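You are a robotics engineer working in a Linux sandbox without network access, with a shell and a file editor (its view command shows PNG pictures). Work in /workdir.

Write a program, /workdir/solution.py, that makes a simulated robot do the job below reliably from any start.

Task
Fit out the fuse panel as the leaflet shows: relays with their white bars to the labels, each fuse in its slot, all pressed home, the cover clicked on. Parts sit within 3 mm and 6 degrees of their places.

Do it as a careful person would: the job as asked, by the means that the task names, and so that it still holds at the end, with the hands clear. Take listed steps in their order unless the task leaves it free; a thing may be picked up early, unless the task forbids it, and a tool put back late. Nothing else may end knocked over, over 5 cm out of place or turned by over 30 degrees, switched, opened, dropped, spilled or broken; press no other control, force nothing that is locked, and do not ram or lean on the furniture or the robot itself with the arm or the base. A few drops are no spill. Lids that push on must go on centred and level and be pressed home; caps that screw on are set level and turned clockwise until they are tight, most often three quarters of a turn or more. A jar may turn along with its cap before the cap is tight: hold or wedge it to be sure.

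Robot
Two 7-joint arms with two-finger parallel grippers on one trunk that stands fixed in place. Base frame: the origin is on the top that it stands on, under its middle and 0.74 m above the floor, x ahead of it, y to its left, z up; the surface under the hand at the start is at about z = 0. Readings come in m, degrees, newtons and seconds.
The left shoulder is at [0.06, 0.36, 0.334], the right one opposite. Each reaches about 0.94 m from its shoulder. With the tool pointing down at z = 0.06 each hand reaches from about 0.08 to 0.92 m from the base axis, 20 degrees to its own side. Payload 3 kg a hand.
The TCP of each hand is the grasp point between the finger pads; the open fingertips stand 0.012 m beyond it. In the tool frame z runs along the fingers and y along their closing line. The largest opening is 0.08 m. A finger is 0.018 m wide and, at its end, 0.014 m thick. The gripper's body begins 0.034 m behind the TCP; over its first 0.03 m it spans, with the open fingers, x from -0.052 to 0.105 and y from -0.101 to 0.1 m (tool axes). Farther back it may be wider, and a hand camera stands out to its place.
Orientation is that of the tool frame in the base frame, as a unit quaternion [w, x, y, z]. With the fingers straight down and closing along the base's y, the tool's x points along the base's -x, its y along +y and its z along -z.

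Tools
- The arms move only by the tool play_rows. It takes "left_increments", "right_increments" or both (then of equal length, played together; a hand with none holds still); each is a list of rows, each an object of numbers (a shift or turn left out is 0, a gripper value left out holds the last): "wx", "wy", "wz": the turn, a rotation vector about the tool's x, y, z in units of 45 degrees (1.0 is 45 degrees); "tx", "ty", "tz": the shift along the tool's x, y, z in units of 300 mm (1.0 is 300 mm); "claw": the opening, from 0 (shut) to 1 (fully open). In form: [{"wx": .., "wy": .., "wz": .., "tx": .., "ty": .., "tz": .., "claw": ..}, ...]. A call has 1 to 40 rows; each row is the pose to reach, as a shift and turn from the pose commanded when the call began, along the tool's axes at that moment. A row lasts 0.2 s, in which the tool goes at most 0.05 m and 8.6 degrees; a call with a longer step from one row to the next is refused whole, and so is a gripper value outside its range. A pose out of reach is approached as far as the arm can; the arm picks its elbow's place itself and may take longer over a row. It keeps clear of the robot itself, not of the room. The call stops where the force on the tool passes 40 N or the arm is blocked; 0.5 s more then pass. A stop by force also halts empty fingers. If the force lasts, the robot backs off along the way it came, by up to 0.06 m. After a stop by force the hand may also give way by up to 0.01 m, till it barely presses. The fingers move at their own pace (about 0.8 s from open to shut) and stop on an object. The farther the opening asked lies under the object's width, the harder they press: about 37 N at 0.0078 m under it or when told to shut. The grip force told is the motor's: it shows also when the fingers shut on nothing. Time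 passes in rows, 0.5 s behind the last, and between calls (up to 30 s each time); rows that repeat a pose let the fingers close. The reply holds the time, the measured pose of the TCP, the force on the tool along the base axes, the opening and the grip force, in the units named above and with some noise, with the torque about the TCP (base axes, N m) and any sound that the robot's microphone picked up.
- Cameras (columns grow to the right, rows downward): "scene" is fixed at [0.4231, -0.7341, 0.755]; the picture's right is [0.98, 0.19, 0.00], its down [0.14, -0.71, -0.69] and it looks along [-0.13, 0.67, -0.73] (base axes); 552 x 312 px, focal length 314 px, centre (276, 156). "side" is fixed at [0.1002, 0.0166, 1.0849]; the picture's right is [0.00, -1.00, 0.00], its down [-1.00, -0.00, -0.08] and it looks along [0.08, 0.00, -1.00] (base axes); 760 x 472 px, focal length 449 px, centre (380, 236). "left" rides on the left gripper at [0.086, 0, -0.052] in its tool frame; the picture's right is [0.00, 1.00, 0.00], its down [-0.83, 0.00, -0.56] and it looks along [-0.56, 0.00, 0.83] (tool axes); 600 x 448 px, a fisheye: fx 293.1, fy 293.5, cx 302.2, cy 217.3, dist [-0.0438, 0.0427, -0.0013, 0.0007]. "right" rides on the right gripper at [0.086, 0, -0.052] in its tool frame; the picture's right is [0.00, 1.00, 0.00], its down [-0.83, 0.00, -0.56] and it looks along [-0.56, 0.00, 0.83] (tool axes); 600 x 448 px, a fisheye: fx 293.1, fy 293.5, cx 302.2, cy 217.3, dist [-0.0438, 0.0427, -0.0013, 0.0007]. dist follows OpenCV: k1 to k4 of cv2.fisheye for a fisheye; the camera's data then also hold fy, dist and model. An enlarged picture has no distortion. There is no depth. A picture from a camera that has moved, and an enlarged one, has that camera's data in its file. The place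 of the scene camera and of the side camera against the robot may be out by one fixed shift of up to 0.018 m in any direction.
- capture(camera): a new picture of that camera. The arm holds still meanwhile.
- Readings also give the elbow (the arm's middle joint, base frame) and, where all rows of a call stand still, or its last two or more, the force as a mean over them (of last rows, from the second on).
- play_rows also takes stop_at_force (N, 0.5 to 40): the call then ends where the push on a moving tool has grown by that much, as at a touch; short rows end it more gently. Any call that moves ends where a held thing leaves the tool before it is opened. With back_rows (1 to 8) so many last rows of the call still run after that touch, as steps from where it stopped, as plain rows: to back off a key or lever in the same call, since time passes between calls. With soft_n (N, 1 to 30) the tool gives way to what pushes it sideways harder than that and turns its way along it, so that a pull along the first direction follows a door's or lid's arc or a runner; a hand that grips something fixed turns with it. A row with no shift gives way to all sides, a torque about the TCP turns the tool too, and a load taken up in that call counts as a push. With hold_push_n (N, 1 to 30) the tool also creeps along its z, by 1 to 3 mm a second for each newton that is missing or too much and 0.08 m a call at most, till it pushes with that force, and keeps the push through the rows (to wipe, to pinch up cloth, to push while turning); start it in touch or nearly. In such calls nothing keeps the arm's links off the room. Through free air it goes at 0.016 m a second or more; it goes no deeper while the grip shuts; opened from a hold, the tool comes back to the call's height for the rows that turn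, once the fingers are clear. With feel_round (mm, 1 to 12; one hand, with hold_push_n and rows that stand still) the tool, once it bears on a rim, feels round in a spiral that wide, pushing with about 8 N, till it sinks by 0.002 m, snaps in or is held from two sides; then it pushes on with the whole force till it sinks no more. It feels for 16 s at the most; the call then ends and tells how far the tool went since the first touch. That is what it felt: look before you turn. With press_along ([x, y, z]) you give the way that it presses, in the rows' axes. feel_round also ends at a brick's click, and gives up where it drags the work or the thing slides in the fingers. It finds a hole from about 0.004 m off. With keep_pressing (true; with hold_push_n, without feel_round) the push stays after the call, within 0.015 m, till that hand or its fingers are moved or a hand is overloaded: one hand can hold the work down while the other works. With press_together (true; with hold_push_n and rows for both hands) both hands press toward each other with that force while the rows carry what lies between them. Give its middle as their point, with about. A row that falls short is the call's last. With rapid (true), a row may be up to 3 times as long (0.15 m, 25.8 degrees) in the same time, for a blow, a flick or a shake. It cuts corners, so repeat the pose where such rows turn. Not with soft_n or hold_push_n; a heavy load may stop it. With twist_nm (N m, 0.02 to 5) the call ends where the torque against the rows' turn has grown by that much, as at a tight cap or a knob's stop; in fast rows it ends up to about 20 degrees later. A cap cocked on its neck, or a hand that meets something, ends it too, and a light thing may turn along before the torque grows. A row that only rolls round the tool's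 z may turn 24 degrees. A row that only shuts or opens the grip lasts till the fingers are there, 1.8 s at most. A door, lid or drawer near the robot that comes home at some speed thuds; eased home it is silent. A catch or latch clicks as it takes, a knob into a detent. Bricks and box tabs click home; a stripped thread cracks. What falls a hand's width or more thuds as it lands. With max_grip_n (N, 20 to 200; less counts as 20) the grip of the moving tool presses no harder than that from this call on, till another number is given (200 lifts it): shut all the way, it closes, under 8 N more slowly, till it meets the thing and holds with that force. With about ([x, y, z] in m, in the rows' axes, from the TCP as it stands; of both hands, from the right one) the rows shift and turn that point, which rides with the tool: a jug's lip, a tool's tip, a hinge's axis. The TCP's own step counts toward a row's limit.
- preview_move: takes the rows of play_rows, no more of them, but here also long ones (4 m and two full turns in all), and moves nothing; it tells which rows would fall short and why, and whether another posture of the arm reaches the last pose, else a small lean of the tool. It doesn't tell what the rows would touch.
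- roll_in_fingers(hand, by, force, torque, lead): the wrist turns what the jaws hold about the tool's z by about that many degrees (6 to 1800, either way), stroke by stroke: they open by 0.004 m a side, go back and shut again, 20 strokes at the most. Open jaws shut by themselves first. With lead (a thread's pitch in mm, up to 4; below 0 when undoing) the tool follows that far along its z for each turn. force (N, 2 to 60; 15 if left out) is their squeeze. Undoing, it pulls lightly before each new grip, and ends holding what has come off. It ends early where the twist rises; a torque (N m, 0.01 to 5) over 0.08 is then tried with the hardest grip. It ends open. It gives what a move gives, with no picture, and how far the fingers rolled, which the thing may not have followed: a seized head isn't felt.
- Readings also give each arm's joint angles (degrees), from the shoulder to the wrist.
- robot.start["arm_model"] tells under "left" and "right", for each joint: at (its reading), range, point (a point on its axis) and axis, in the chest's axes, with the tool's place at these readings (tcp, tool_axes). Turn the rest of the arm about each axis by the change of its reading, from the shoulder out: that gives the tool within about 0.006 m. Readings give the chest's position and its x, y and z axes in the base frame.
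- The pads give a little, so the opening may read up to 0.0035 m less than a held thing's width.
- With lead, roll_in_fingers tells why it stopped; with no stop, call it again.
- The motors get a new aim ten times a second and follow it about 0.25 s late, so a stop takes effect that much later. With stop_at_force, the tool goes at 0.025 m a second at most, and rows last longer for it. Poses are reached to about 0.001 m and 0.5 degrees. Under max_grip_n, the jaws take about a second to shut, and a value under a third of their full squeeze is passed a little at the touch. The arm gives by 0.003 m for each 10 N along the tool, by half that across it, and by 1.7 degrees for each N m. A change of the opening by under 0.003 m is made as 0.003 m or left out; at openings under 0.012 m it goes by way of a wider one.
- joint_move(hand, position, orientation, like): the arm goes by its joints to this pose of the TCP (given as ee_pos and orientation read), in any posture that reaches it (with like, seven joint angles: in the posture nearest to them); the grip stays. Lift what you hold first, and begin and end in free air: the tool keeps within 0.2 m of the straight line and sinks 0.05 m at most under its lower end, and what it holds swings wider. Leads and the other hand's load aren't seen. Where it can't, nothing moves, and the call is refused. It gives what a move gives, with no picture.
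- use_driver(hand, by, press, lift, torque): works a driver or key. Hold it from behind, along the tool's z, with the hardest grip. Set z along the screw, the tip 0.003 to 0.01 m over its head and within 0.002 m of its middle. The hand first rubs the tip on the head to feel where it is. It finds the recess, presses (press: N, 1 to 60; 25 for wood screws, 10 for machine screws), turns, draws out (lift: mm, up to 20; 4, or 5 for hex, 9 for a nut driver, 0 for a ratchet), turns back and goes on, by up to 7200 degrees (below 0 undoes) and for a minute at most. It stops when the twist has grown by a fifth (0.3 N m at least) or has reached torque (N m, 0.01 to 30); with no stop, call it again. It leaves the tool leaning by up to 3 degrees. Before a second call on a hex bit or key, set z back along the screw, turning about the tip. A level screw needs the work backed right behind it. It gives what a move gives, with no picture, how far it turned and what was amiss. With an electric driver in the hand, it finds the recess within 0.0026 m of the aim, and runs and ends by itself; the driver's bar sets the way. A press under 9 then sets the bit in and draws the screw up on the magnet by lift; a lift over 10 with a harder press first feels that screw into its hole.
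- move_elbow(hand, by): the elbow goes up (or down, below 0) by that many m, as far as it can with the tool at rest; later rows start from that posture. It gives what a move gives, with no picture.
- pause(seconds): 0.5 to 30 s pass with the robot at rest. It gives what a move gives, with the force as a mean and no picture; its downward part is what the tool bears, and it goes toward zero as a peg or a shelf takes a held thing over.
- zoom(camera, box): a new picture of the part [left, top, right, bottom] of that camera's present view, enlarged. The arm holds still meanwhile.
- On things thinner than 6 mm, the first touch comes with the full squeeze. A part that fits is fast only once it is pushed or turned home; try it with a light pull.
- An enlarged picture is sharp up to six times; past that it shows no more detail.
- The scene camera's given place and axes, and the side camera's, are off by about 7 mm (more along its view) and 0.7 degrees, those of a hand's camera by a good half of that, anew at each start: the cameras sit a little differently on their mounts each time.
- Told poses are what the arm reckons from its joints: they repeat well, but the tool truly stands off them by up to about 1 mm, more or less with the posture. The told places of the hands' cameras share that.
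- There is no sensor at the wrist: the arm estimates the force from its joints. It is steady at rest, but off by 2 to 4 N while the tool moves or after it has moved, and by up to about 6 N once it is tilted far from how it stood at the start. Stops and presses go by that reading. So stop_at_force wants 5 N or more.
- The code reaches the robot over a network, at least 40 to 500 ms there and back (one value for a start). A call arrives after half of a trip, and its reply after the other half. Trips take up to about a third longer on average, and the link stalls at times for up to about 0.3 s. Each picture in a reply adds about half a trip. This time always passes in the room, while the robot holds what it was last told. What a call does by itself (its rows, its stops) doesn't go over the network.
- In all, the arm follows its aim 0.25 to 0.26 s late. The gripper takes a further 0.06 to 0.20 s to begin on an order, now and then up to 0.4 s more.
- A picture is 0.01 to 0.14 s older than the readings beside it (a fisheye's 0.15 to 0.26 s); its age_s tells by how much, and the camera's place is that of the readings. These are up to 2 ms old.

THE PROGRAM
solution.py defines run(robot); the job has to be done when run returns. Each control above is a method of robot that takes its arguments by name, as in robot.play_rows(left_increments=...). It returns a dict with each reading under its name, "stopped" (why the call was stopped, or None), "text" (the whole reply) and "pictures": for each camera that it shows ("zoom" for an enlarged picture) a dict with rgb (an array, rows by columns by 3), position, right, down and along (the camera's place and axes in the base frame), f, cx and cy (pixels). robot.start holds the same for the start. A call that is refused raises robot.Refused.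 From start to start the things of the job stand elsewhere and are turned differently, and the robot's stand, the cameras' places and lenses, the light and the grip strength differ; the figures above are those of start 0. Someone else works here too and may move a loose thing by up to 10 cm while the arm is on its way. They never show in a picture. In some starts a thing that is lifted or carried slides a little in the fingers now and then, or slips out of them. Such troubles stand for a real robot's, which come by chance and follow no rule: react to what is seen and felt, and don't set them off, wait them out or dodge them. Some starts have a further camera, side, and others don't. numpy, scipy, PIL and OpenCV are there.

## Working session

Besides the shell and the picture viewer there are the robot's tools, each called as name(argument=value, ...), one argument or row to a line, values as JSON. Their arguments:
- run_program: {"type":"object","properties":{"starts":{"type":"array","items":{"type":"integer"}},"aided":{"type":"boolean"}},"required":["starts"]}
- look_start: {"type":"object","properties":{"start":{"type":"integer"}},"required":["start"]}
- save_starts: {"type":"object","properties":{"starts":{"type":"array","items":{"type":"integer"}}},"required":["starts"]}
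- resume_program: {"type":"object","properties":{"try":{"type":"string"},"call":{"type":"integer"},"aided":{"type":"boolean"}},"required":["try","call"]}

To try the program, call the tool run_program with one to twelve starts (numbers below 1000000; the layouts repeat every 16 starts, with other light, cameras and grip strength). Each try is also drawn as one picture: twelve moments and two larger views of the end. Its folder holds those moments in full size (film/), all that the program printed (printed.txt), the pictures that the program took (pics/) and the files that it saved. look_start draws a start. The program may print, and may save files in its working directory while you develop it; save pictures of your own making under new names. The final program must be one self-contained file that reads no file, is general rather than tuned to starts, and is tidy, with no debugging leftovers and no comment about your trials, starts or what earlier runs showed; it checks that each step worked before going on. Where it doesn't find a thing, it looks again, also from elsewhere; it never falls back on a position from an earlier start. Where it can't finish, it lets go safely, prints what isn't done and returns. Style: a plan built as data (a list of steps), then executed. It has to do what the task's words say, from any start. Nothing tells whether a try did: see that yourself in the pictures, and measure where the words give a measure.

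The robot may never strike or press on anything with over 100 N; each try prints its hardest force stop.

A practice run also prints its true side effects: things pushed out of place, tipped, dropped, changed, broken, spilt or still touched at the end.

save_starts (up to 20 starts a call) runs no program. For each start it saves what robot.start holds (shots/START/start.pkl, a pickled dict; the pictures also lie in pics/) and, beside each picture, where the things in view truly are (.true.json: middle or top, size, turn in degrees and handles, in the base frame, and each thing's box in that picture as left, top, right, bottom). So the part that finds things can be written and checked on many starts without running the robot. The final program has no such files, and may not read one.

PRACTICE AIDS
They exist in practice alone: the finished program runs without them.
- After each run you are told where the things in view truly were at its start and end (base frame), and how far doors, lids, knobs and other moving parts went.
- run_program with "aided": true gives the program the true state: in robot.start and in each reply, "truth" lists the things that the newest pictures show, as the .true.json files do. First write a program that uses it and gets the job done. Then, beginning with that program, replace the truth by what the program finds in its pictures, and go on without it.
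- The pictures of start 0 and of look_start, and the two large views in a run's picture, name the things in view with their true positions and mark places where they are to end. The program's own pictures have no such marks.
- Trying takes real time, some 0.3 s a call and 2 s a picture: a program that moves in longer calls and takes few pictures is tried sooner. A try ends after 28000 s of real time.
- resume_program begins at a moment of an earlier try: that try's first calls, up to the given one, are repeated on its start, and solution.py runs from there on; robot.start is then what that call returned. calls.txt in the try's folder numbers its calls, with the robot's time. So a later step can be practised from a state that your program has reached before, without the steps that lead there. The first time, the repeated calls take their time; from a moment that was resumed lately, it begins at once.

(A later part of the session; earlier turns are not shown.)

```bash
cd /workdir; sed -n 292,408p src/60_job.py
```

```text
                    DEBUG("restage", None, ("the DRA " + str(part)[4:], dragging[1], dragging[0], dragging[4], way and way[0], dragging[3]))
                    return self.drag(part, *dragging[1:])
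        if way is not None:
            DEBUG("restage", None, (str(part), way[1], way[0], way[2].cost))
            self.pick(part, *way[1:], ANYHOW)
        elif near(placed(self.scene.cover, COVER_BOXES), part.pose[:3, 3], 0.13):
            self.take_the_cover(0)
        else:
            self.scene.forget(part)
            raise Trouble(f"{part} can't be taken")
        self.lay_down()

    def clear_the_panel(self):
        """Move the loose parts that lie on the panel, or that the filled panel would be in the way of."""
        full = placed(self.scene.panel, FULL_PANEL.boxes)

        def hemmed_in(part):
            if not part.clear_of_panel and near(full, part.pose[:3, 3], 0.13):
                part.clear_of_panel = self.lifting_cost(part, full) <= max(min(self.lifting_cost(part), HARD) + 0.3, 2)
                return not part.clear_of_panel
            return False

        for _ in range(6):
            self.scene.find_all_parts()
            part = next(filter(hemmed_in, self.scene.loose), None)
            if part is None:
                break
            self.free(part)

    def fetch(self, kind, colour, slot):
        """Take up a part so that it can be passed on; to be pinched, if a hand across its width has no room."""
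        across = inv(tool_down((0, 0, 13 * MM), 90))
        tight = kind is FUSE and all(self.best_seat(hand, kind, slot, across)[0] > HARD for hand in HANDS)
        for _ in range(5):
            self.scene.find_all_parts()
            parts = [part for part in self.scene.loose if part.kind is kind and part.colour == colour]
            for part in parts:
                part.pinched = tight
            way = cheapest(way for part in parts for way in self.ways_to_pass(part, slot))
            if way is not None:
                DEBUG("direct", None, (str(way[1]), way[2], way[0], way[3].cost))
                return self.pick(*way[1:], BY_SIDE)
            self.free(min(parts, key=lambda part: sum(part.setbacks.values())))
        raise Trouble(f"no {colour} {kind.name} lies so that it can be passed on")

    # ---- passing from hand to hand

    def meeting_place(self):
        """Where the hands meet: low over the holder if they can, else near it."""
        def cost(place):
            poses = {hand: tool_down(place, 90 * SIDE[hand], -45) for hand in HANDS}
            efforts = [self.rig.effort(hand, [backed(pose, 0.08), pose]) for hand, pose in poses.items()]
            return 2 * norm(place[:2] - [x, y]) + sum(efforts)

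        if self.meeting is None:
            x, y = self.scene.holder[:2, 3]
            self.meeting = min((np.array([x + ahead, across, 0.135]) for ahead in (0.02, 0.07)
                                for across in (y, y - 0.05, y + 0.05, y / 2, 0)), key=cost)
        return self.meeting

    def hold_out(self):
        """Offer the held part's head to the other hand; gives that hand's pose in the part's frame."""
        rig = self.rig
        giver, part, held, _ = self.hold
        meeting = tool_down(self.meeting_place(), -90 * SIDE[giver], -55 if part.pinched else -45)
        offer = meeting @ inv(head_grasp(held)) @ inv(held)
        self.carry([backed(offer, 0.09), offer])
        rig.slide(giver, offer)
        held = self.measure_hold()
        fingers = apply(inv(held), finger_points(rig.opening(giver)))
        beside = np.abs(fingers @ head_grasp(held)[:3, 0]) < 13 * MM
        highest = part.kind.half[2] - 6 * MM
        tips = highest if part.pinched else max([*fingers[beside, 2] + 2.3 * MM, -2 * MM])
        if tips > highest or abs(rig.opening(giver) - 2 * part.kind.half[0]) > 3 * MM:
            self.take_hold(self.hold._replace(way=ANYHOW))
            raise Trouble(f"{part} sits badly in the {giver} hand")
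        return head_grasp(held, -90 * SIDE[giver] * part.pinched, tips + FINGERTIP)

    def pass_over(self):
        """The other hand takes the part by its head."""
        rig, grasp = self.rig, self.hold_out()
        giver, part, held, _ = self.hold
        taker, width = OTHER[giver], 2 * part.kind.half[int(part.pinched)]
        tool = rig.pose(giver) @ held @ grasp
        rig.grip(taker, width + 13 * MM)
        rig.travel(taker, [backed(tool, 0.07), tool], make_room=False)
        try:
            rig.slide(taker, backed(tool, 0.03), 0.02, hold=1)
            self.check_hold()
            pose, roll = self.scene.part_on_offer(taker, part.kind, tool @ inv(grasp))
            grasp = inv(roll) @ grasp
            tool = pose @ grasp
            rig.slide(taker, tool, 0.005, hold=1, stop_at_force=TOUCH)
            self.check_hold()
            if norm(rig.pose(taker)[:3, 3] - tool[:3, 3]) > 2.5 * MM:
                raise Trouble(f"the {taker} hand was stopped short of {part}")
            if abs(rig.grip(taker, 0) - width) > 3 * MM:
                rig.grip(taker, width + 13 * MM)
                raise Trouble(f"the {taker} hand missed {part}")
        except Trouble:
            rig.slide(taker, backed(tool, 0.1), 0.02)
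            raise
        DEBUG("took", None, (rig.opening(taker), rig.force(taker), rig.force(giver)))
        rig.grip(giver, rig.opening(giver) + 13 * MM)
        self.take_hold(Hold(taker, part, inv(grasp), BY_HEAD))
        rig.slide(giver, backed(rig.aim[giver], 0.1), 0.02)
        self.check_hold()

    # ---- pressing home

    def enter(self, hand, home, travel):
        """Line the tool up above `home`, and lower it a little past where its load enters, `travel` above home.

        Gives the aim for home, making up for what the arm falls short, or None if the load doesn't enter.
        """
        rig, above = self.rig, raised(home, travel + 3 * MM)
        rig.slide(hand, above, 0.006, hold=2)
```

```bash
cd /workdir; cat src/50_scene.py
```

```text
# ---------------------------------------------------------------- finding the things

OVERVIEWS = [[(0.36, y) for y in (0.40, 0.13, -0.40, -0.13)],
             [(0.25, 0.27), (0.42, 0.0), (0.42, 0.45), (0.25, -0.27), (0.42, -0.5)],
             [(0.42, 0.27), (0.22, 0.1), (0.42, -0.27), (0.22, -0.1)]]
LEVEL = [5 * MM, 5 * MM, MM, 0.2, 0.2, 3]
OUTLOOKS = [(180, 34), (180, 12), (90, 15), (-90, 15), (0, 20), (135, 25), (-135, 25), (45, 20), (-45, 20),
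            (0, 2), (35, 2), (-35, 2)]


class Scene:
    """What is known of the things on the table, and the looking that keeps it up to date."""

    def __init__(self, robot):
        self.rig = Rig(robot, self.boxes)
        self.panel = self.holder = self.cover = None
        self.surroundings, self.clutter = UNSEEN_ROOM, []
        self.loose, self.seated = [], []
        self.survey_views, self.false_spots, self.lost_at = [], [], None
        self.overviews_taken = 0

    def boxes(self, without=None):
        boxes = ROBOT_POST + ARM_FEET + self.surroundings + self.clutter
        for T, own in ((self.panel, PANEL_BOXES), (self.holder, HOLDER.boxes), (self.cover, COVER_BOXES)):
            boxes = boxes + (placed(T, own) if T is not None and own is not without else [])
        return boxes + [b for part in self.loose + self.seated if part is not without for b in part.boxes()]

    def blockers(self, view, without=None):
        return grown(view.hand_boxes, 1.5 * MM) + grown(self.boxes(without), -0.5 * MM)

    def overviews(self):
        """Whole pictures from above, each time from other places."""
        views = []
        for x, y in OVERVIEWS[self.overviews_taken % len(OVERVIEWS)]:
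            hand = "left" if y >= 0 else "right"
            self.rig.park(OTHER[hand])
            try:
                self.rig.travel(hand, [looking_at(np.array([x, y, 0]), 180, 34, 0.43)])
            except Trouble as trouble:
                print("No overview from here:", trouble)
                continue
            views.append(self.rig.look(hand))
        self.overviews_taken += 1
        if not views:
            raise Trouble("no overview could be taken")
        return views

    def sees(self, hand, target, radius):
        """Whether the hand's camera has a steep and open view of the place."""
        camera = self.rig.camera(hand)
        way = camera.eye - target
        if not 0.15 < norm(way) < 0.55 or way[2] < 0.82 * norm(way):
            return False
        around = target + grid(0.7 * radius, 0.7 * radius)
        other = self.rig.balls(OTHER[hand], self.rig.joints(OTHER[hand])[None])[0]
        blockers = self.rig.hand_boxes() + [(shift(*ball[:3]), np.full(3, ball[3])) for ball in other[UPPER_ARM:PALM]]
        return camera.shows(camera.pixels(around), 12).all() and not hidden(blockers, camera.eye, around).any()

    def outlooks(self, target, radius):
        """Bring a camera to bear on a place, from ever other sides; gives the hand each time."""
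        hands = sorted(HANDS, key=lambda hand: -SIDE[hand] * target[1])
        yield from [hand for hand in hands if self.sees(hand, target, radius)][:1]
        for yaw, tilt in OUTLOOKS:
            pose = looking_at(target, yaw, tilt, 0.36)
            for hand in hands:
                if norm(self.rig.camera(hand).eye - (pose @ CAMERA_MOUNT)[:3, 3]) < 0.08:
                    break
                if self.rig.effort(hand, [pose]) < 1.3:
                    try:
                        self.rig.travel(hand, [pose])
                    except Trouble:
                        continue
                    if self.sees(hand, target, radius / 4):
                        yield hand
                    break

    def close_ups(self, target, radius, most):
        """Enlarged pictures of a place, one after another, from different sides."""
        return (self.rig.look(hand, target, radius) for hand in itertools.islice(self.outlooks(target, radius), most))

    # ---- the large things

    def find_the_panel(self, views):
        guesses = [raised(T, PANEL_TOP) @ turn("z", yaw) for T in grey_rectangles(views) for yaw in (90, -90)]
        light = mosaic(views, PANEL_TOP)[..., 0]

        def label_contrast(T):
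            lines = apply(T, [[(x, y, 0) for y in np.linspace(-0.08, 0.08, 30)] for x in (-0.046, -0.02)])
            values = sample(light, (lines[..., 1::-1] - CHART[0, 0, ::-1]) / CELL)
            return np.median(values[0] - values[1])

        for T in sorted(guesses, key=lambda T: abs(label_contrast(T @ turn("z", 180))) - label_contrast(T))[:3]:
            for view in self.close_ups(T[:3, 3], 0.13, 2):
                share, pose = find_panel(view, PANEL, T, 18 * MM, view.hand_boxes)
                DEBUG("find_panel", view, (share, T[:3, 3]), PANEL, pose, view.hand_boxes)
                if share > 0.8:
                    return pose
        raise Trouble("the panel was not found")

    def calibrate(self, panel):
        """Look at the panel from all round with each hand, and work out how the cameras sit and see colours."""
        seen = []
        for hand in HANDS:
            tints = []
            self.rig.park(OTHER[hand])
            for yaws in ((180, 150, -150), (90, 120), (0, 45), (-90, -120)):
                poses = (looking_at(panel[:3, 3], yaw * SIDE[hand], tilt, 0.25) for yaw in yaws for tilt in (5, 30))
                pose = next((pose for pose in poses if self.rig.effort(hand, [pose]) < 1.3), None)
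                if pose is None:
                    continue
                try:
                    self.rig.travel(hand, [pose])
                except Trouble:
                    continue
                view = self.rig.look(hand, panel[:3, 3], 0.115)
                share, found = find_panel(view, PANEL, panel, 20 * MM, view.hand_boxes)
                if share > 0.8:
                    seen.append((hand, view.told, inv(view.camera) @ found))
                    tints.append(tint_of(view, found))
            if len(tints) < 2:
                raise Trouble(f"the {hand} camera has too few views of the panel")
            self.rig.tint[hand] = np.median(tints, 0)
            DEBUG("tint", None, (hand, *tints))

        def unpack(v):
            level = shift(v[0], v[1], PANEL_TOP) @ turn("z", np.degrees(v[2]))
            return level, dict(zip(HANDS, v[3:15].reshape(2, 6))), dict(zip(HANDS, v[15:].reshape(2, 3)))

        def misses(v):
            level, fixes, offsets = unpack(v)
            views = [untwist(inv(shift(*offsets[h]) @ level) @ told @ twist(fixes[h]) @ found)
                     for h, told, found in seen]
            return np.r_[np.ravel(views / np.repeat([0.5 * MM, 0.003], 3)),
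                         v[3:15] / np.tile(np.repeat([5 * MM, 0.008], 3), 2), v[15:] / (0.7 * MM)]

        guess = np.r_[panel[:2, 3], np.radians(heading(panel[:3, 0])), np.zeros(18)]
        self.panel, fixes, _ = unpack(least_squares(misses, guess, loss="soft_l1", x_scale=MM).x)
        self.rig.camera_fix = {hand: twist(fixes[hand]) for hand in HANDS}

    def find_the_holder(self, views):
        for T in wooden_rectangles(views):
            for view in self.close_ups(T[:3, 3], 0.14, 3):
                poses = [T @ turn("z", yaw + more) for yaw in range(0, 360, 90) for more in np.arange(-6, 6.1, 1.5)]
                share, pose = match(view, HOLDER, poses, grid(16 * MM, 2 * MM), LEVEL, view.hand_boxes)
                DEBUG("holder", view, (share, untwist(inv(T) @ pose)), HOLDER, pose, view.hand_boxes)
                if share > 0.6:
                    self.holder = levelled(pose, HOLDER_TOP)
                    return
        if self.holder is None:
            raise Trouble("the holder was not found")

    def cover_near(self, view, T):
        """The cover's pose if it is seen near T; it may also rest on something, or lean on it."""
        blockers = grown(view.hand_boxes, MM)
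        poses = [spun(T, yaw) for yaw in np.arange(-6, 6.1, 1.5)]
        fits = [match(view, COVER, poses, grid(16 * MM, 2 * MM), LEVEL, blockers)]
        if fits[0][0] < 0.8:
            poses = [spun(pose, yaw) for pose in [T] + tipped(T, (8, 16, 24)) for yaw in range(-12, 13, 4)]
            fits.append(match_aloft(view, COVER, poses, 0.04, blockers, 5))
            for doubt, angle in ((16 * MM, 4), (6 * MM, 1.5)):
                pose = fits[-1][1]
                fits.append(match_aloft(view, COVER, [pose] + tipped(pose, [angle]), doubt, blockers, 5))
        share, pose = best_of(fits)
        DEBUG("cover", view, ([f[0] for f in fits], pose[:3, 3], untwist(inv(T) @ pose)), COVER, pose, blockers)
        return pose if share > 0.65 else None

    def find_the_cover(self, guesses):
        for T in guesses:
            for view in self.close_ups(T[:3, 3], 0.16, 3):
                self.cover = self.cover_near(view, T)
                if self.cover is not None:
                    return True
        return False

    def search_for_the_cover(self, views):
        guesses = [raised(T, self.level_at(T[:3, 3]) + COVER_TOP) for T in grey_rectangles(views)]
        if not self.find_the_cover(sorted(guesses, key=lambda T: norm(T[:2, 3] - self.panel[:2, 3]) < 0.06)[:4]):
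            raise Trouble("the cover was not found")

    def locate_the_cover(self):
        """Find the cover if its place isn't known: first round where it was left or lost, then all over the table."""
        if self.cover is None:
            level = self.level_at(self.lost_at[:3, 3]) + COVER_TOP
            if not self.find_the_cover([levelled(self.lost_at, min(level, self.lost_at[2, 3]))]):
                self.search_for_the_cover(self.overviews())

    def survey(self):
        """Find the panel, calibrate the cameras on it, and find the other large things."""
        self.survey_views += self.overviews()
        views = self.survey_views
        if self.panel is None:
            self.calibrate(self.find_the_panel(views))
        for view in views:
            view.camera = view.told @ self.rig.camera_fix[view.hand]
        self.find_the_holder(views)
        self.search_for_the_cover(views)
        self.surroundings = (placed(shift(*self.panel[:2, 3]), ROOM_ROUND_PANEL) + leaflet_boxes(views)
                             + tray_boxes(views))
        self.clutter = clutter_boxes(oddness(views, self.boxes()))

    # ---- the parts

    def tops(self):
        """The boxes on which a part may lie, other than the table."""
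        things = ((self.holder, HOLDER.boxes), (self.panel, PANEL_BOXES), (self.cover, COVER_BOXES))
        return [placed(T, boxes)[0] for T, boxes in things if T is not None]

    def level_at(self, place):
        """The height of what a part would lie on at this place."""
        return max([middle[2, 3] + half[2] for middle, half in self.tops()
                    if distance_to([(middle, half)], np.r_[place[:2], middle[2, 3]]) < 0], default=0.0)

    def identify(self, view, place, kinds, reach):
        """The part that lies within reach of this place, if one is seen: on its side, else anyhow, else leaning."""
        level = self.level_at(place)
        blockers = near(self.blockers(view), np.r_[place[:2], level], 0.06) + view.hand_boxes

        def resting(kind, place, rests, reach):
            poses = [kind.resting(place, level, turn("z", yaw) @ rest) for rest in rests for yaw in range(0, 360, 6)]
            return (*match(view, kind.shape, poses, grid(reach, MM), None, blockers), kind)

        def leaning(kind, T):
            T = shift(*(view.eye - T[:3, 3]) / norm(view.eye - T[:3, 3]) * 12 * MM) @ T
            poses = [spun(pose, yaw) for pose in [T] + tipped(T, (15, 30, 45)) for yaw in (-12, 0, 12)]
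            _, T = match_aloft(view, kind.shape, poses, 16 * MM, blockers, 6)
            share, T = match_aloft(view, kind.shape, [T] + tipped(T, (5, 10)), 6 * MM, blockers, 6)
            sunk, to_eye = max(-apply(T, kind.corners)[:, 2].min(), 0), view.eye - T[:3, 3]
            return share - 0.12, shift(*to_eye * sunk / to_eye[2]) @ T, kind

        fits = [resting(kind, place, kind.rests[:1], reach) for kind in kinds]
        if best_of(fits)[0] < 0.78:
            fits += [resting(kind, place, kind.rests[1:], reach) for kind in kinds]
        if 0.28 < best_of(fits)[0] < 0.78:
            _, pose, kind = best_of(fits)
            fits.append(resting(kind, pose[:3, 3], kind.rests, 6 * MM))
        if 0.28 < best_of(fits)[0] < 0.7:
            fits += [leaning(kind, pose) for _, pose, kind in sorted(fits, key=lambda fit: -fit[0])[:3]]
        share, pose, kind = best_of(fits)
        in_sight, in_all = (len(kind.shape.outline(view, pose, boxes)[0]) for boxes in (blockers, ()))
        DEBUG("identify", view, ([(round(f[0], 2), f[2].name[0]) for f in fits], pose[:3, 3].round(3).tolist(), in_sight, in_all, colour_of(view, kind, pose, blockers)), kind, pose, blockers)
        solids = placed(self.panel, PANEL_BOXES[:2]) + [part.boxes()[0] for part in self.seated]
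        if share < 0.55 or in_sight < 0.45 * in_all or distance_to(solids, pose[:3, 3]) < kind.half.min() - 5 * MM:
            return None
        return Part(kind, pose, colour_of(view, kind, pose, blockers))

    def examine(self, place, kinds):
        """Look closely at a place, from other sides too while it isn't clear, and list the part that lies there."""
        middle = np.r_[place[:2], self.level_at(place) + 8 * MM]
        for k, view in enumerate(self.close_ups(middle, 0.048, 4)):
            part = self.identify(view, place, kinds, 17 * MM)
            if part is None and (k or not hidden(self.boxes(), view.eye, middle + grid(0.02, 0.02)).any()):
                break
            if part is not None and part.colour is not None:
                if all(norm(part.pose[:3, 3] - other.pose[:3, 3]) > 12 * MM for other in self.loose + self.seated):
                    self.loose.append(part)
                    return
                break
        self.false_spots.append(place[:2])

    def forget(self, part):
        """Strike a part off the list, so that it is looked for anew."""
        self.loose.remove(part)
        self.lost_at = part.pose

    def stock(self):
        return Counter((part.kind, part.colour) for part in self.loose + self.seated)

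    def missing(self):
        return list(WANTED - self.stock())

    def likely_places(self, views):
        """The odd spots in these pictures, the likeliest for a missing part first."""
        spots = [(merit - 0.25 * (top is not None), place) for top in [None] + self.tops()
                 for merit, place in odd_spots(oddness(views, self.boxes(), top))]
        if self.lost_at is not None:
            spots += [(0.15, place[:2]) for place in self.lost_at[:3, 3] + grid(0.03, 0.03)]

        def doubt(spot):
            merit, place = spot
            if self.lost_at is None:
                astray = max(0, abs(place[1] - self.holder[1, 3] + 0.1) - 0.4)
            else:
                astray = min(norm(place - self.lost_at[:2, 3]), 0.4)
            return 2 * astray + 0.4 * sum(norm(place - other) < 0.02 for other in self.false_spots) - merit

        return [place for _, place in sorted(spots, key=doubt)
                if distance_to(self.surroundings[:len(ROOM_ROUND_PANEL)], np.r_[place, 0.01]) > 0.02]

    def find_parts(self, views, spare):
        """Examine odd spots until all the parts are listed, but at most `spare` more than parts are missing."""
        surplus = self.stock() - WANTED
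        self.loose = [part for part in self.loose if (part.kind, part.colour) not in surplus]
        places, count = self.likely_places(views), sum((WANTED - self.stock()).values())
        for place in sorted(places[:count], key=lambda place: place[1]) + places[count:count + spare]:
            kinds = [kind for kind in (FUSE, RELAY) if any(kind is wanted for wanted, _ in self.missing())]
            if kinds and all(distance_to(part.boxes(), np.r_[place, part.pose[2, 3]]) > 5 * MM for part in self.loose):
                self.examine(place, kinds)

    def find_all_parts(self):
        """Look for the parts that are missing: first round where one was lost, then all over the table."""
        self.locate_the_cover()
        if self.missing() and self.lost_at is not None:
            for hand in itertools.islice(self.outlooks(np.r_[self.lost_at[:2, 3], 0.02], 0.1), 2):
                self.find_parts([self.rig.look(hand)], 1)
                if not self.missing():
                    break
        if self.missing():
            views = self.overviews()
            self.find_the_holder(views)
            self.find_parts(views, 10)
        if self.missing():
            raise Trouble("not found: " + ", ".join(f"{colour} {kind.name}" for kind, colour in self.missing()))
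        self.lost_at = None

    # ---- close looks from where a hand is

    def look_again(self, hand, part):
        """Bring a resting part's pose up to date; tells whether it was seen where it should be."""
        view = self.rig.look(hand, apply(part.pose, [0, 0, -5 * MM]), 0.036)
        blockers = self.blockers(view, part)
        share, pose = match(view, part.kind.shape, [spun(part.pose, yaw) for yaw in range(-9, 10, 3)],
                            grid(6 * MM, 0.6 * MM), None, blockers)
        DEBUG("hover", view, (share, untwist(inv(part.pose) @ pose)), part.kind, pose, blockers)
        if share < 0.5 or colour_of(view, part.kind, pose, blockers) not in (None, part.colour):
            return False
        part.pose = spun(shift(*(pose - part.pose)[:2, 3]) @ part.pose, heading((pose @ inv(part.pose))[:3, 0]))
        return True

    def in_hand(self, view, shape, held, rolls, step):
        """The share of edges found and a held thing's pose; it may have slid on the pads and turned between them."""
        blockers = grown(view.hand_boxes, 0.5 * MM)

        def fit(held, rolls, pitches, doubt):
            poses = [view.tool @ spun(held, pitch * step, "y") @ roll for pitch in pitches for roll in rolls]
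            share, pose = match_aloft(view, shape, poses, doubt, blockers)
            held = inv(view.tool) @ pose
            return share * (distance_to(placed(held, shape.boxes), np.array([0, 0, 4 * MM])) < 9 * MM), held

        fits = [fit(held, rolls[:1], range(-2, 3), 4 * MM)]
        for middle, enough in ((0, 0.8), (-12, 0.75), (12, 0.75), (-24, 0.6), (24, 0.6)):
            if best_of(fits)[0] < enough:
                _, rough = fit(held, rolls, middle + 1.7 * np.arange(-3, 4), 12 * MM)
                fits.append(fit(rough, rolls, range(-2, 3), 4 * MM))
        DEBUG("in_hand", view, ([f[0] for f in fits], untwist(inv(held) @ best_of(fits)[1])), shape, view.tool @ best_of(fits)[1], blockers)
        return best_of(fits)

    def part_in_hand(self, hand, kind, held):
        """A held part's pose in the tool frame. A pinched fuse shows only its edge, which tells little of a turn."""
        view = self.rig.look(hand, apply(self.rig.pose(hand) @ held, [0, 0, -6 * MM]), 0.034)
        rolls = kind.rolls if abs(held[2, 2]) < 0.7 else kind.rolls[:1]
        share, held = self.in_hand(view, kind.shape, held, rolls, 0.2 if kind is FUSE and abs(held[1, 1]) > 0.7 else 3)
        if share < 0.55:
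            raise Trouble(f"the {kind.name} can't be made out in the {hand} hand")
        return held

    def part_on_offer(self, hand, kind, pose):
        """The pose of the part that the other hand holds out, and by how much it is rolled against `pose`."""
        view = self.rig.look(hand, apply(pose, [0, 0, -3 * MM]), 0.032)
        blockers = grown(view.hand_boxes, MM)
        fits = [(*match_aloft(view, kind.shape, [pose @ roll], 6 * MM, blockers), roll) for roll in kind.rolls]
        share, found, roll = best_of(fits)
        DEBUG("taker", view, ([f[0] for f in fits], untwist(inv(pose @ roll) @ found)), kind, found, blockers)
        if share < 0.6:
            raise Trouble(f"the {hand} hand can't make out the {kind.name}")
        return found, roll

    def slot_seen(self, hand, slot, carried):
        """A slot's pose as this hand's camera has it, looking past the carried boxes."""
        view = self.rig.look(hand, (self.panel @ slot)[:3, 3], 0.062)
        parts = [part.boxes()[0] for part in self.seated + self.loose]
        blockers = grown(view.hand_boxes + placed(view.tool, carried) + parts, 1.5 * MM)
        share, panel = find_panel(view, PANEL, self.panel, 4 * MM, blockers)
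        DEBUG("panel", view, (share, untwist(inv(self.panel @ slot) @ panel @ slot)), PANEL, panel, blockers)
        if share < 0.6:
            raise Trouble("the slot can't be made out")
        return panel @ slot

    def height_in_slot(self, view, kind, slot):
        """How far a part stands above its seat in this slot; None if no such part is seen there."""
        seat = self.panel @ slot @ kind.seat
        blockers = [b for b in self.blockers(view) if norm(b[0][:3, 3] - seat[:3, 3]) > 0.02]
        poses = [raised(seat, height) for height in np.arange(-2, 12) * MM]
        share, pose = match(view, kind.shape, poses, grid(2 * MM, 0.5 * MM), [MM, MM, 3 * MM, 1, 1, 1], blockers)
        DEBUG("in_slot", view, (share, untwist(inv(seat) @ pose)), kind, pose, blockers)
        return pose[2, 3] - seat[2, 3] if share > 0.6 else None

    def cover_over_panel(self, hand, held):
        """The held cover's pose in the tool frame, and the panel's pose as seen through it."""
        view = self.rig.look(hand)
        share, held = self.in_hand(view, COVER, held, [np.eye(4)], 1.5)
        if share < 0.55:
            raise Trouble("the cover can't be made out in the hand")
        blockers = grown(view.hand_boxes + placed(view.tool @ held, [HANDLE]), MM)
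        share, panel = find_panel(view, FULL_PANEL, self.panel, 4 * MM, blockers)
        DEBUG("cover_panel", view, (share, untwist(inv(self.panel) @ panel)), FULL_PANEL, panel, blockers)
        return held, panel if share > 0.45 else self.panel
```

```bash
cd /workdir; cat src/40_rig.py; cat dev/logs.py; cat dev/t_calls.py
```

```text
# ---------------------------------------------------------------- moving and looking

PARKED = np.radians([30, -63, -56, 117, -50, 103, -49])
ROOM_WANTED = np.array([0.025, 0.02, 0.04])
CRAMPED = 0.035


class Rig:
    """The robot with what it was last told and read, and ways for its arms round the obstacles."""

    def __init__(self, robot, obstacles):
        self.robot, self.obstacles = robot, obstacles
        self.read = dict(robot.start)
        chest = np.array(self.read["chest position"])
        self.arm = {h: Arm(robot.start["arm_model"][h], chest) for h in HANDS}
        self.lens = {h: robot.start["pictures"][h] for h in HANDS}
        self.aim = {h: self.pose(h) for h in HANDS}
        self.camera_fix = {h: np.eye(4) for h in HANDS}
        self.tint = {h: np.ones(3) for h in HANDS}
        self.load = {h: np.zeros((0, 4)) for h in HANDS}
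        self.unreached = {h: [] for h in HANDS}
        self.snaps = 0
        self.random = np.random.default_rng(1)

    def call(self, name, **arguments):
        try:
            reply = getattr(self.robot, name)(**arguments)
        except self.robot.Refused as refusal:
            raise Refusal(f"{name} was refused: {refusal}") from None
        self.read.update(reply)
        self.snaps += any(sound in reply["text"] for sound in ("snap", "click"))
        return reply

    def pose(self, hand):
        T = shift(*self.read[hand + "_ee_pos"])
        T[:3, :3] = Rotation.from_quat(np.roll(self.read[hand + "_orientation"], -1)).as_matrix()
        return T

    def joints(self, hand):
        return np.radians(self.read[hand + "_joint angles"])

    def opening(self, hand):
        return self.read[hand + "_opening"]

    def force(self, hand):
        return np.array(self.read[hand + "_ft_force"])

    # ---- straight moves

    def rows(self, hand, goal, step, opening=None, hold=0):
        way = untwist(inv(self.aim[hand]) @ goal)
        count = int(max(1, np.ceil(norm(way[:3]) / step), np.ceil(np.degrees(norm(way[3:])) / 7)))
        count = min(count, 40 - hold)
        units = way / ([0.3] * 3 + [np.pi / 4] * 3)
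        claw = {} if opening is None else {"claw": float(opening / FULL_OPENING)}
        return [{**dict(zip(("tx", "ty", "tz", "wx", "wy", "wz"), (units * min(1, k / count)).tolist())), **claw}
                for k in range(1, count + hold + 1)]

    def slide(self, hand, goal, step=0.03, opening=None, hold=0, **options):
        """Move the tool along a straight line."""
        start = self.aim[hand]
        reply = self.call("play_rows", **{hand + "_increments": self.rows(hand, goal, step, opening, hold)},
                          **options)
        self.aim[hand] = goal.copy()
        if reply["stopped"] and "on the row's line" in reply["text"]:
            way = untwist(inv(start) @ goal)
            done = untwist(inv(start) @ self.pose(hand))[:3] @ way[:3] / max(way[:3] @ way[:3], 1e-12)
            self.aim[hand] = start @ twist(way * np.clip(done, 0, 1))
        elif reply["stopped"] or "short" in reply["text"]:
            self.aim[hand] = self.pose(hand)
        return reply

    def preview(self, hand, goal):
        return self.call("preview_move", **{hand + "_increments": self.rows(hand, goal, 1)[-1:]})["text"]

    def grip(self, hand, opening):
        self.slide(hand, self.aim[hand], opening=opening)
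        return self.opening(hand)

    # ---- postures

    def balls(self, hand, q):
        """Balls round the arm, the hand and its load, for each posture."""
        links, T = self.arm[hand].balls(q)
        reach = self.opening(hand) / 2 + 0.012
        tips = [(0, side * reach, z, 0.017) for side in (-1, 1) for z in (0.002, -0.022)]
        own = np.vstack([PALM_BALLS, tips, self.load[hand]])
        radii = np.broadcast_to(own[:, 3:], (len(q), len(own), 1))
        return np.concatenate([links, np.concatenate([apply(T, own[:, :3]), radii], 2)], 1)

    def room_from_body(self, hand, balls):
        """How far the arm keeps from the robot's body and from itself, less what the robot wants to spare."""
        arm = balls[:, ELBOW:balls.shape[1] - len(self.load[hand])]
        shoulder = self.balls(OTHER[hand], PARKED[None])[:, :UPPER_ARM]
        palm = balls[:, PALM:PALM + len(PALM_BALLS)]
        return np.min([box_gap(ARM_FEET + ROBOT_POST, arm), ball_gap(arm, shoulder),
                       foot_gap(palm[..., :3], palm[..., 3]),
                       ball_gap(balls[:, :UPPER_ARM + 1], arm[:, WRIST - ELBOW:]) - 0.025], 0)

    def rooms(self, hand, q):
        """For each posture, the room from the table and the things, from the body and from the other arm."""
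        balls = self.balls(hand, q)
        moving = balls[:, ELBOW:]
        things = np.minimum(box_gap(self.obstacles(), moving), (moving[..., 2] - moving[..., 3]).min(1))
        other = self.balls(OTHER[hand], self.joints(OTHER[hand])[None])[:, SHOULDER:]
        return np.c_[things, self.room_from_body(hand, balls), ball_gap(moving, other)]

    def postures(self, hand, poses):
        """Postures for the first pose from which the tool can go on through the others.

        Gives (cost, postures along the poses), the cheapest first.
        """
        arm, now = self.arm[hand], self.joints(hand)
        q, good = arm.solve(poses[-1], np.vstack([now, arm.seeds]))
        path = [q[good]]
        for pose in poses[-2::-1]:
            if not len(path[0]):
                return []
            q, good = arm.solve(pose, path[0], 25)
            good &= np.abs(q - path[0]).max(1) < 1.2
            path = [p[good] for p in [q] + path]
        if not len(path[0]):
            return []
        cost, things, body = 0.15 * np.abs(path[0] - now).max(1), np.inf, np.inf
        for q in path:
            balls = self.balls(hand, q)
            things = np.minimum(things, box_gap(self.obstacles(), balls[:, ELBOW:PALM]))
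            body = np.minimum(body, self.room_from_body(hand, balls))
            low = np.maximum(0, 0.5 - balls[:, ELBOW, 2]) * 4 + np.maximum(0, 0.2 - balls[:, WRIST, 2]) * 10
            cost = cost + (arm.strain(q) + low) / len(path)
        cost += np.maximum(0, 1 - things / 0.04) ** 2 + 2 * np.maximum(0, 1 - body / CRAMPED) ** 2
        return [(cost[k], np.array([q[k] for q in path])) for k in np.argsort(cost)
                if things[k] > 0.003 and body[k] > -0.002]

    def effort(self, hand, poses):
        """The cost of the best posture for these poses; infinite where the hand can't get to the first."""
        options = self.postures(hand, poses)
        if not options or self.rooms(hand, options[0][1][:1])[0, 0] < 0.005:
            return np.inf
        return options[0][0] + 3 * sum(any(alike(pose, T, 0.015, 10) for pose in poses) for T in self.unreached[hand])

    # ---- moves by the joints

    def route(self, hand, goal):
        """Postures that lead to the goal posture: a tree grows from either end until they meet."""
        arm, ends = self.arm[hand], np.array([self.joints(hand), goal])
        rooms, places = self.rooms(hand, ends), arm.chain(ends)[2][:, :3, 3]

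        def free(a, b):
            share = np.linspace(0, 1, int(np.abs(b - a).max() / 0.07) + 4)
            q = a + np.outer(share, b - a)
            tcp = arm.chain(q)[2][:, :3, 3]
            if (norm(tcp - tcp[0] - np.outer(share, tcp[-1] - tcp[0])).max() > 0.15
                    or tcp[:, 2].min() < min(tcp[0, 2], tcp[-1, 2]) - 0.035):
                return False
            near_the_ends = (rooms + 0.1 * norm(tcp[:, None] - places)[..., None]).min(1)
            return (self.rooms(hand, q) >= np.minimum(ROOM_WANTED, near_the_ends) - 0.003).all()

        def shortened(path):
            if len(path) < 2:
                return []
            k = next(k for k in range(len(path) - 1, 0, -1) if k == 1 or free(path[0], path[k]))
            return [path[k]] + shortened(path[k:])

        if free(*ends):
            return [goal]
        trees = [[ends[0]]], [[ends[1]]]
        for k in range(900):
            target = self.random.normal(ends[0] + self.random.uniform() * (ends[1] - ends[0]), 0.15 + k / 900)
            branch = min(trees[k % 2], key=lambda path: norm(path[-1] - target))
            way = np.clip(target, arm.low + 0.12, arm.high - 0.12) - branch[-1]
            q = branch[-1] + way * min(1, self.random.uniform(0.2, 1.6) / norm(way))
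            if free(branch[-1], q):
                trees[k % 2].append(branch + [q])
                other = min(trees[1 - k % 2], key=lambda path: norm(path[-1] - q))
                if free(q, other[-1]):
                    path = branch + [q] + other[::-1]
                    return shortened(path[::-1] if k % 2 else path)
        return None

    def joint_move(self, hand, q, T=None, halvings=3):
        """Go to a posture, in halves if the whole move is refused; gives the reason of a stop."""
        T = self.arm[hand].chain(q[None])[2][0] if T is None else T
        quaternion = np.roll(Rotation.from_matrix(T[:3, :3]).as_quat(), 1)
        try:
            stopped = self.call("joint_move", hand=hand, position=T[:3, 3].tolist(),
                                orientation=quaternion.tolist(), like=np.degrees(q).tolist())["stopped"]
        except Refusal:
            if not halvings or halvings == 3 and "no clear posture" in self.preview(hand, T):
                raise
            return (self.joint_move(hand, (self.joints(hand) + q) / 2, None, halvings - 1)
                    or self.joint_move(hand, q, T, halvings - 1))
        self.aim[hand] = self.pose(hand) if stopped else T.copy()
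        return stopped

    def go(self, hand, goal, T=None):
        """Go round the obstacles to a posture; tells whether it got there. From a knock it draws back."""
        way = self.route(hand, goal)
        for k, q in enumerate(way or []):
            before = self.joints(hand)
            try:
                stopped = self.joint_move(hand, q, T if k == len(way) - 1 else None)
            except Refusal:
                return False
            if stopped and "left the tool" in stopped:
                raise Trouble(f"the {hand} hand lost its load")
            if stopped:
                self.unreached[hand].append(self.arm[hand].chain(goal[None])[2][0])
                self.joint_move(hand, before)
                return False
        return way is not None

    def park(self, hand):
        """Take the arm out to its side; tells whether it is there."""
        place = self.arm[hand].chain(PARKED[None])[2][0, :3, 3]
        return norm(self.pose(hand)[:3, 3] - place) < 0.03 or any(self.go(hand, PARKED) for _ in range(3))

    def travel(self, hand, poses, make_room=True):
        """Go to the first of the poses, in a posture from which the tool can slide on to the last."""
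        paths = []
        for _, path in self.postures(hand, poses):
            if all(np.abs(path[0] - other[0]).max() > 0.35 for other in paths):
                paths.append(path)
        for attempt, path in enumerate(paths[:1] + paths[:4]):
            rooms = self.rooms(hand, np.vstack([np.linspace(self.joints(hand), path[0], 8)[2:], path]))
            if make_room and (attempt or rooms[:, 2].min() < 0.07):
                self.park(OTHER[hand])
            cramped = len(poses) > 1 and (rooms[6:, 1].min() < CRAMPED or self.arm[hand].strain(path).max() > 0.3)
            if self.go(hand, path[0], poses[0]):
                outlook = self.preview(hand, poses[-1]) if cramped else ""
                if "short" not in outlook:
                    return
                if "no clear posture" in outlook and (attempt or "other arm" not in outlook):
                    break
        self.unreached[hand].append(poses[-1])
        raise Trouble(f"no way for the {hand} arm")

    # ---- the hands' cameras

    def hand_boxes(self):
        return [b for h in HANDS for b in placed(self.pose(h), hand_boxes(self.opening(h)))]

    def camera(self, hand):
        return View(self.lens[hand], self.pose(hand) @ CAMERA_MOUNT @ self.camera_fix[hand])

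    def look(self, hand, target=None, radius=None):
        """A picture from the hand's camera: all of it, or enlarged round a ball."""
        if target is None:
            data = self.call("capture", camera=hand)["pictures"][hand]
        else:
            whole = self.camera(hand)
            reach = whole.data["f"] * radius / norm(target - whole.eye)
            size = np.array(whole.rgb.shape[1::-1])
            middle = np.clip(whole.pixels(target), 10, size - 10)
            edges = np.r_[np.maximum(middle - reach, 0), np.minimum(middle + reach, size)]
            data = self.call("zoom", camera=hand, box=np.round(edges).astype(int).tolist())["pictures"]["zoom"]
        told = shift(*data["position"])
        told[:3, :3] = Rotation.from_matrix(np.array([data["right"], data["down"], data["along"]]).T).as_matrix()
        view = View(data, told @ self.camera_fix[hand])
        view.hand, view.told, view.tool, view.hand_boxes = hand, told, self.pose(hand), self.hand_boxes()
        view.tint = self.tint[hand]
        return view


def looking_at(target, yaw, tilt, distance):
    """The tool's pose that has the target in the middle of the picture."""
    camera = tool_down((0, 0, 0), yaw, tilt) @ CAMERA_MOUNT
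    return tool_down(target - camera[:3, 2] * distance - camera[:3, 3], yaw, tilt)


import sys,cv2,glob,pickle,json,numpy as np; sys.path.insert(0,'/workdir/dev')
import sol as S
from sheet import sheet
from data import draw, edge_offsets
MM=0.001
def log(run): return pickle.load(open(glob.glob('/workdir/runs/%s*/log.pkl'%run)[0],'rb'))
def lview(l):
    v=S.View({**l['data'],'rgb':cv2.imdecode(l['png'],1)},l['camera']); v.tool=l['tool']; v.hand=l['hand']; v.hand_boxes=l['hand_boxes']; return v
def f6(T): return np.round(S.untwist(T)*np.repeat([1000,57.3],3),2)
import sys,pickle,re,glob
c,s=pickle.load(open(glob.glob('/workdir/runs/%s/calls.pkl'%sys.argv[1])[0],'rb'))
hand=sys.argv[2]
for k in range(int(sys.argv[3]),int(sys.argv[4])+1):
    n,a,t=c[k-1]; g=lambda key:(re.search(hand+'_'+key+r': (.*)',t) or [0,''])[1]
    print(k,n[:6],{x:y for x,y in a.items() if x.startswith('stop')} or '',g('ee_pos'),g('orientation'),g('ft_force'),g('opening'),[l[:130] for l in t.split('\n') if l.startswith(('stopped','heard'))] or '')
```

```bash
cd /workdir; python3 dev/t_calls.py 040_start314 left 154 167; grep -n -A12 '^162\b' runs/040_start314/calls.txt | cut -c1-260 | head -20; ls runs/040_start314 | grep -v '^d[0-9]'; ls runs/040_start314/film
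```

```text
154 zoom      
155 play_r {'stop_at_force': 7} [0.3054, 0.0002, 0.1356] [0.263, 0.659, 0.654, -0.263] [-1.1, 2.4, 1.0] 0.0409 
156 play_r  [0.3054, 0.0002, 0.1356] [0.263, 0.659, 0.654, -0.263] [-1.3, 2.5, 1.2] 0.0269 
157 play_r  [0.3054, 0.0002, 0.1355] [0.263, 0.659, 0.654, -0.263] [-1.4, 2.5, 1.2] 0.0269 
158 play_r  [0.3054, 0.0003, 0.1355] [0.263, 0.659, 0.654, -0.263] [-0.9, 1.7, 1.0] 0.0269 
159 joint_  [0.3055, 0.0002, 0.1355] [0.263, 0.659, 0.654, -0.263] [-0.4, 1.0, 1.2] 0.0269 
160 joint_  [0.3053, 0.0001, 0.1355] [0.263, 0.659, 0.654, -0.263] [-0.4, 1.2, 1.2] 0.0269 
161 joint_  [0.3054, 0.0001, 0.1355] [0.263, 0.659, 0.654, -0.263] [-0.3, 1.0, 1.2] 0.0269 
162 joint_  [0.4032, 0.0233, 0.1832] [0.298, 0.615, 0.705, -0.192] [-0.8, 0.3, 1.0] 0.0 ['heard: thud', 'stopped (left hand): the held thing left the tool; the commanded pose is now the measured one']
163 joint_  [0.5148, 0.089, 0.2638] [0.307, 0.49, 0.815, -0.037] [-3.1, 0.1, 1.3] 0.0 
164 joint_  [0.5254, 0.055, 0.4462] [0.221, 0.191, 0.953, 0.086] [-1.6, 0.8, 1.0] 0.0 
165 joint_  [0.446, 0.0139, 0.2886] [-0.292, 0.001, 0.957, 0.0] [0.7, 3.0, -0.6] 0.0 
166 captur      
167 zoom      
162:162 408.1 s joint_move
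163-163 409.9 s joint_move
164-164 412.9 s joint_move
165-165 415.3 s joint_move
166-166 415.7 s capture
167-167 423.6 s zoom
168-168 427.4 s zoom
169-169 442.8 s joint_move
170-170 443.2 s capture
171-171 449.0 s zoom
172-172 454.7 s zoom
173-173 462.3 s joint_move
174-174 462.7 s capture
calls.pkl
calls.txt
film
film.png
log.pkl
log.txt
pics
printed.txt
solution.py
00_0s.png
01_49s.png
02_135s.png
03_286s.png
04_449s.png
05_779s.png
06_1132s.png
07_1447s.png
08_1815s.png
09_2509s.png
10_3103s.png
11_3705s.png
```

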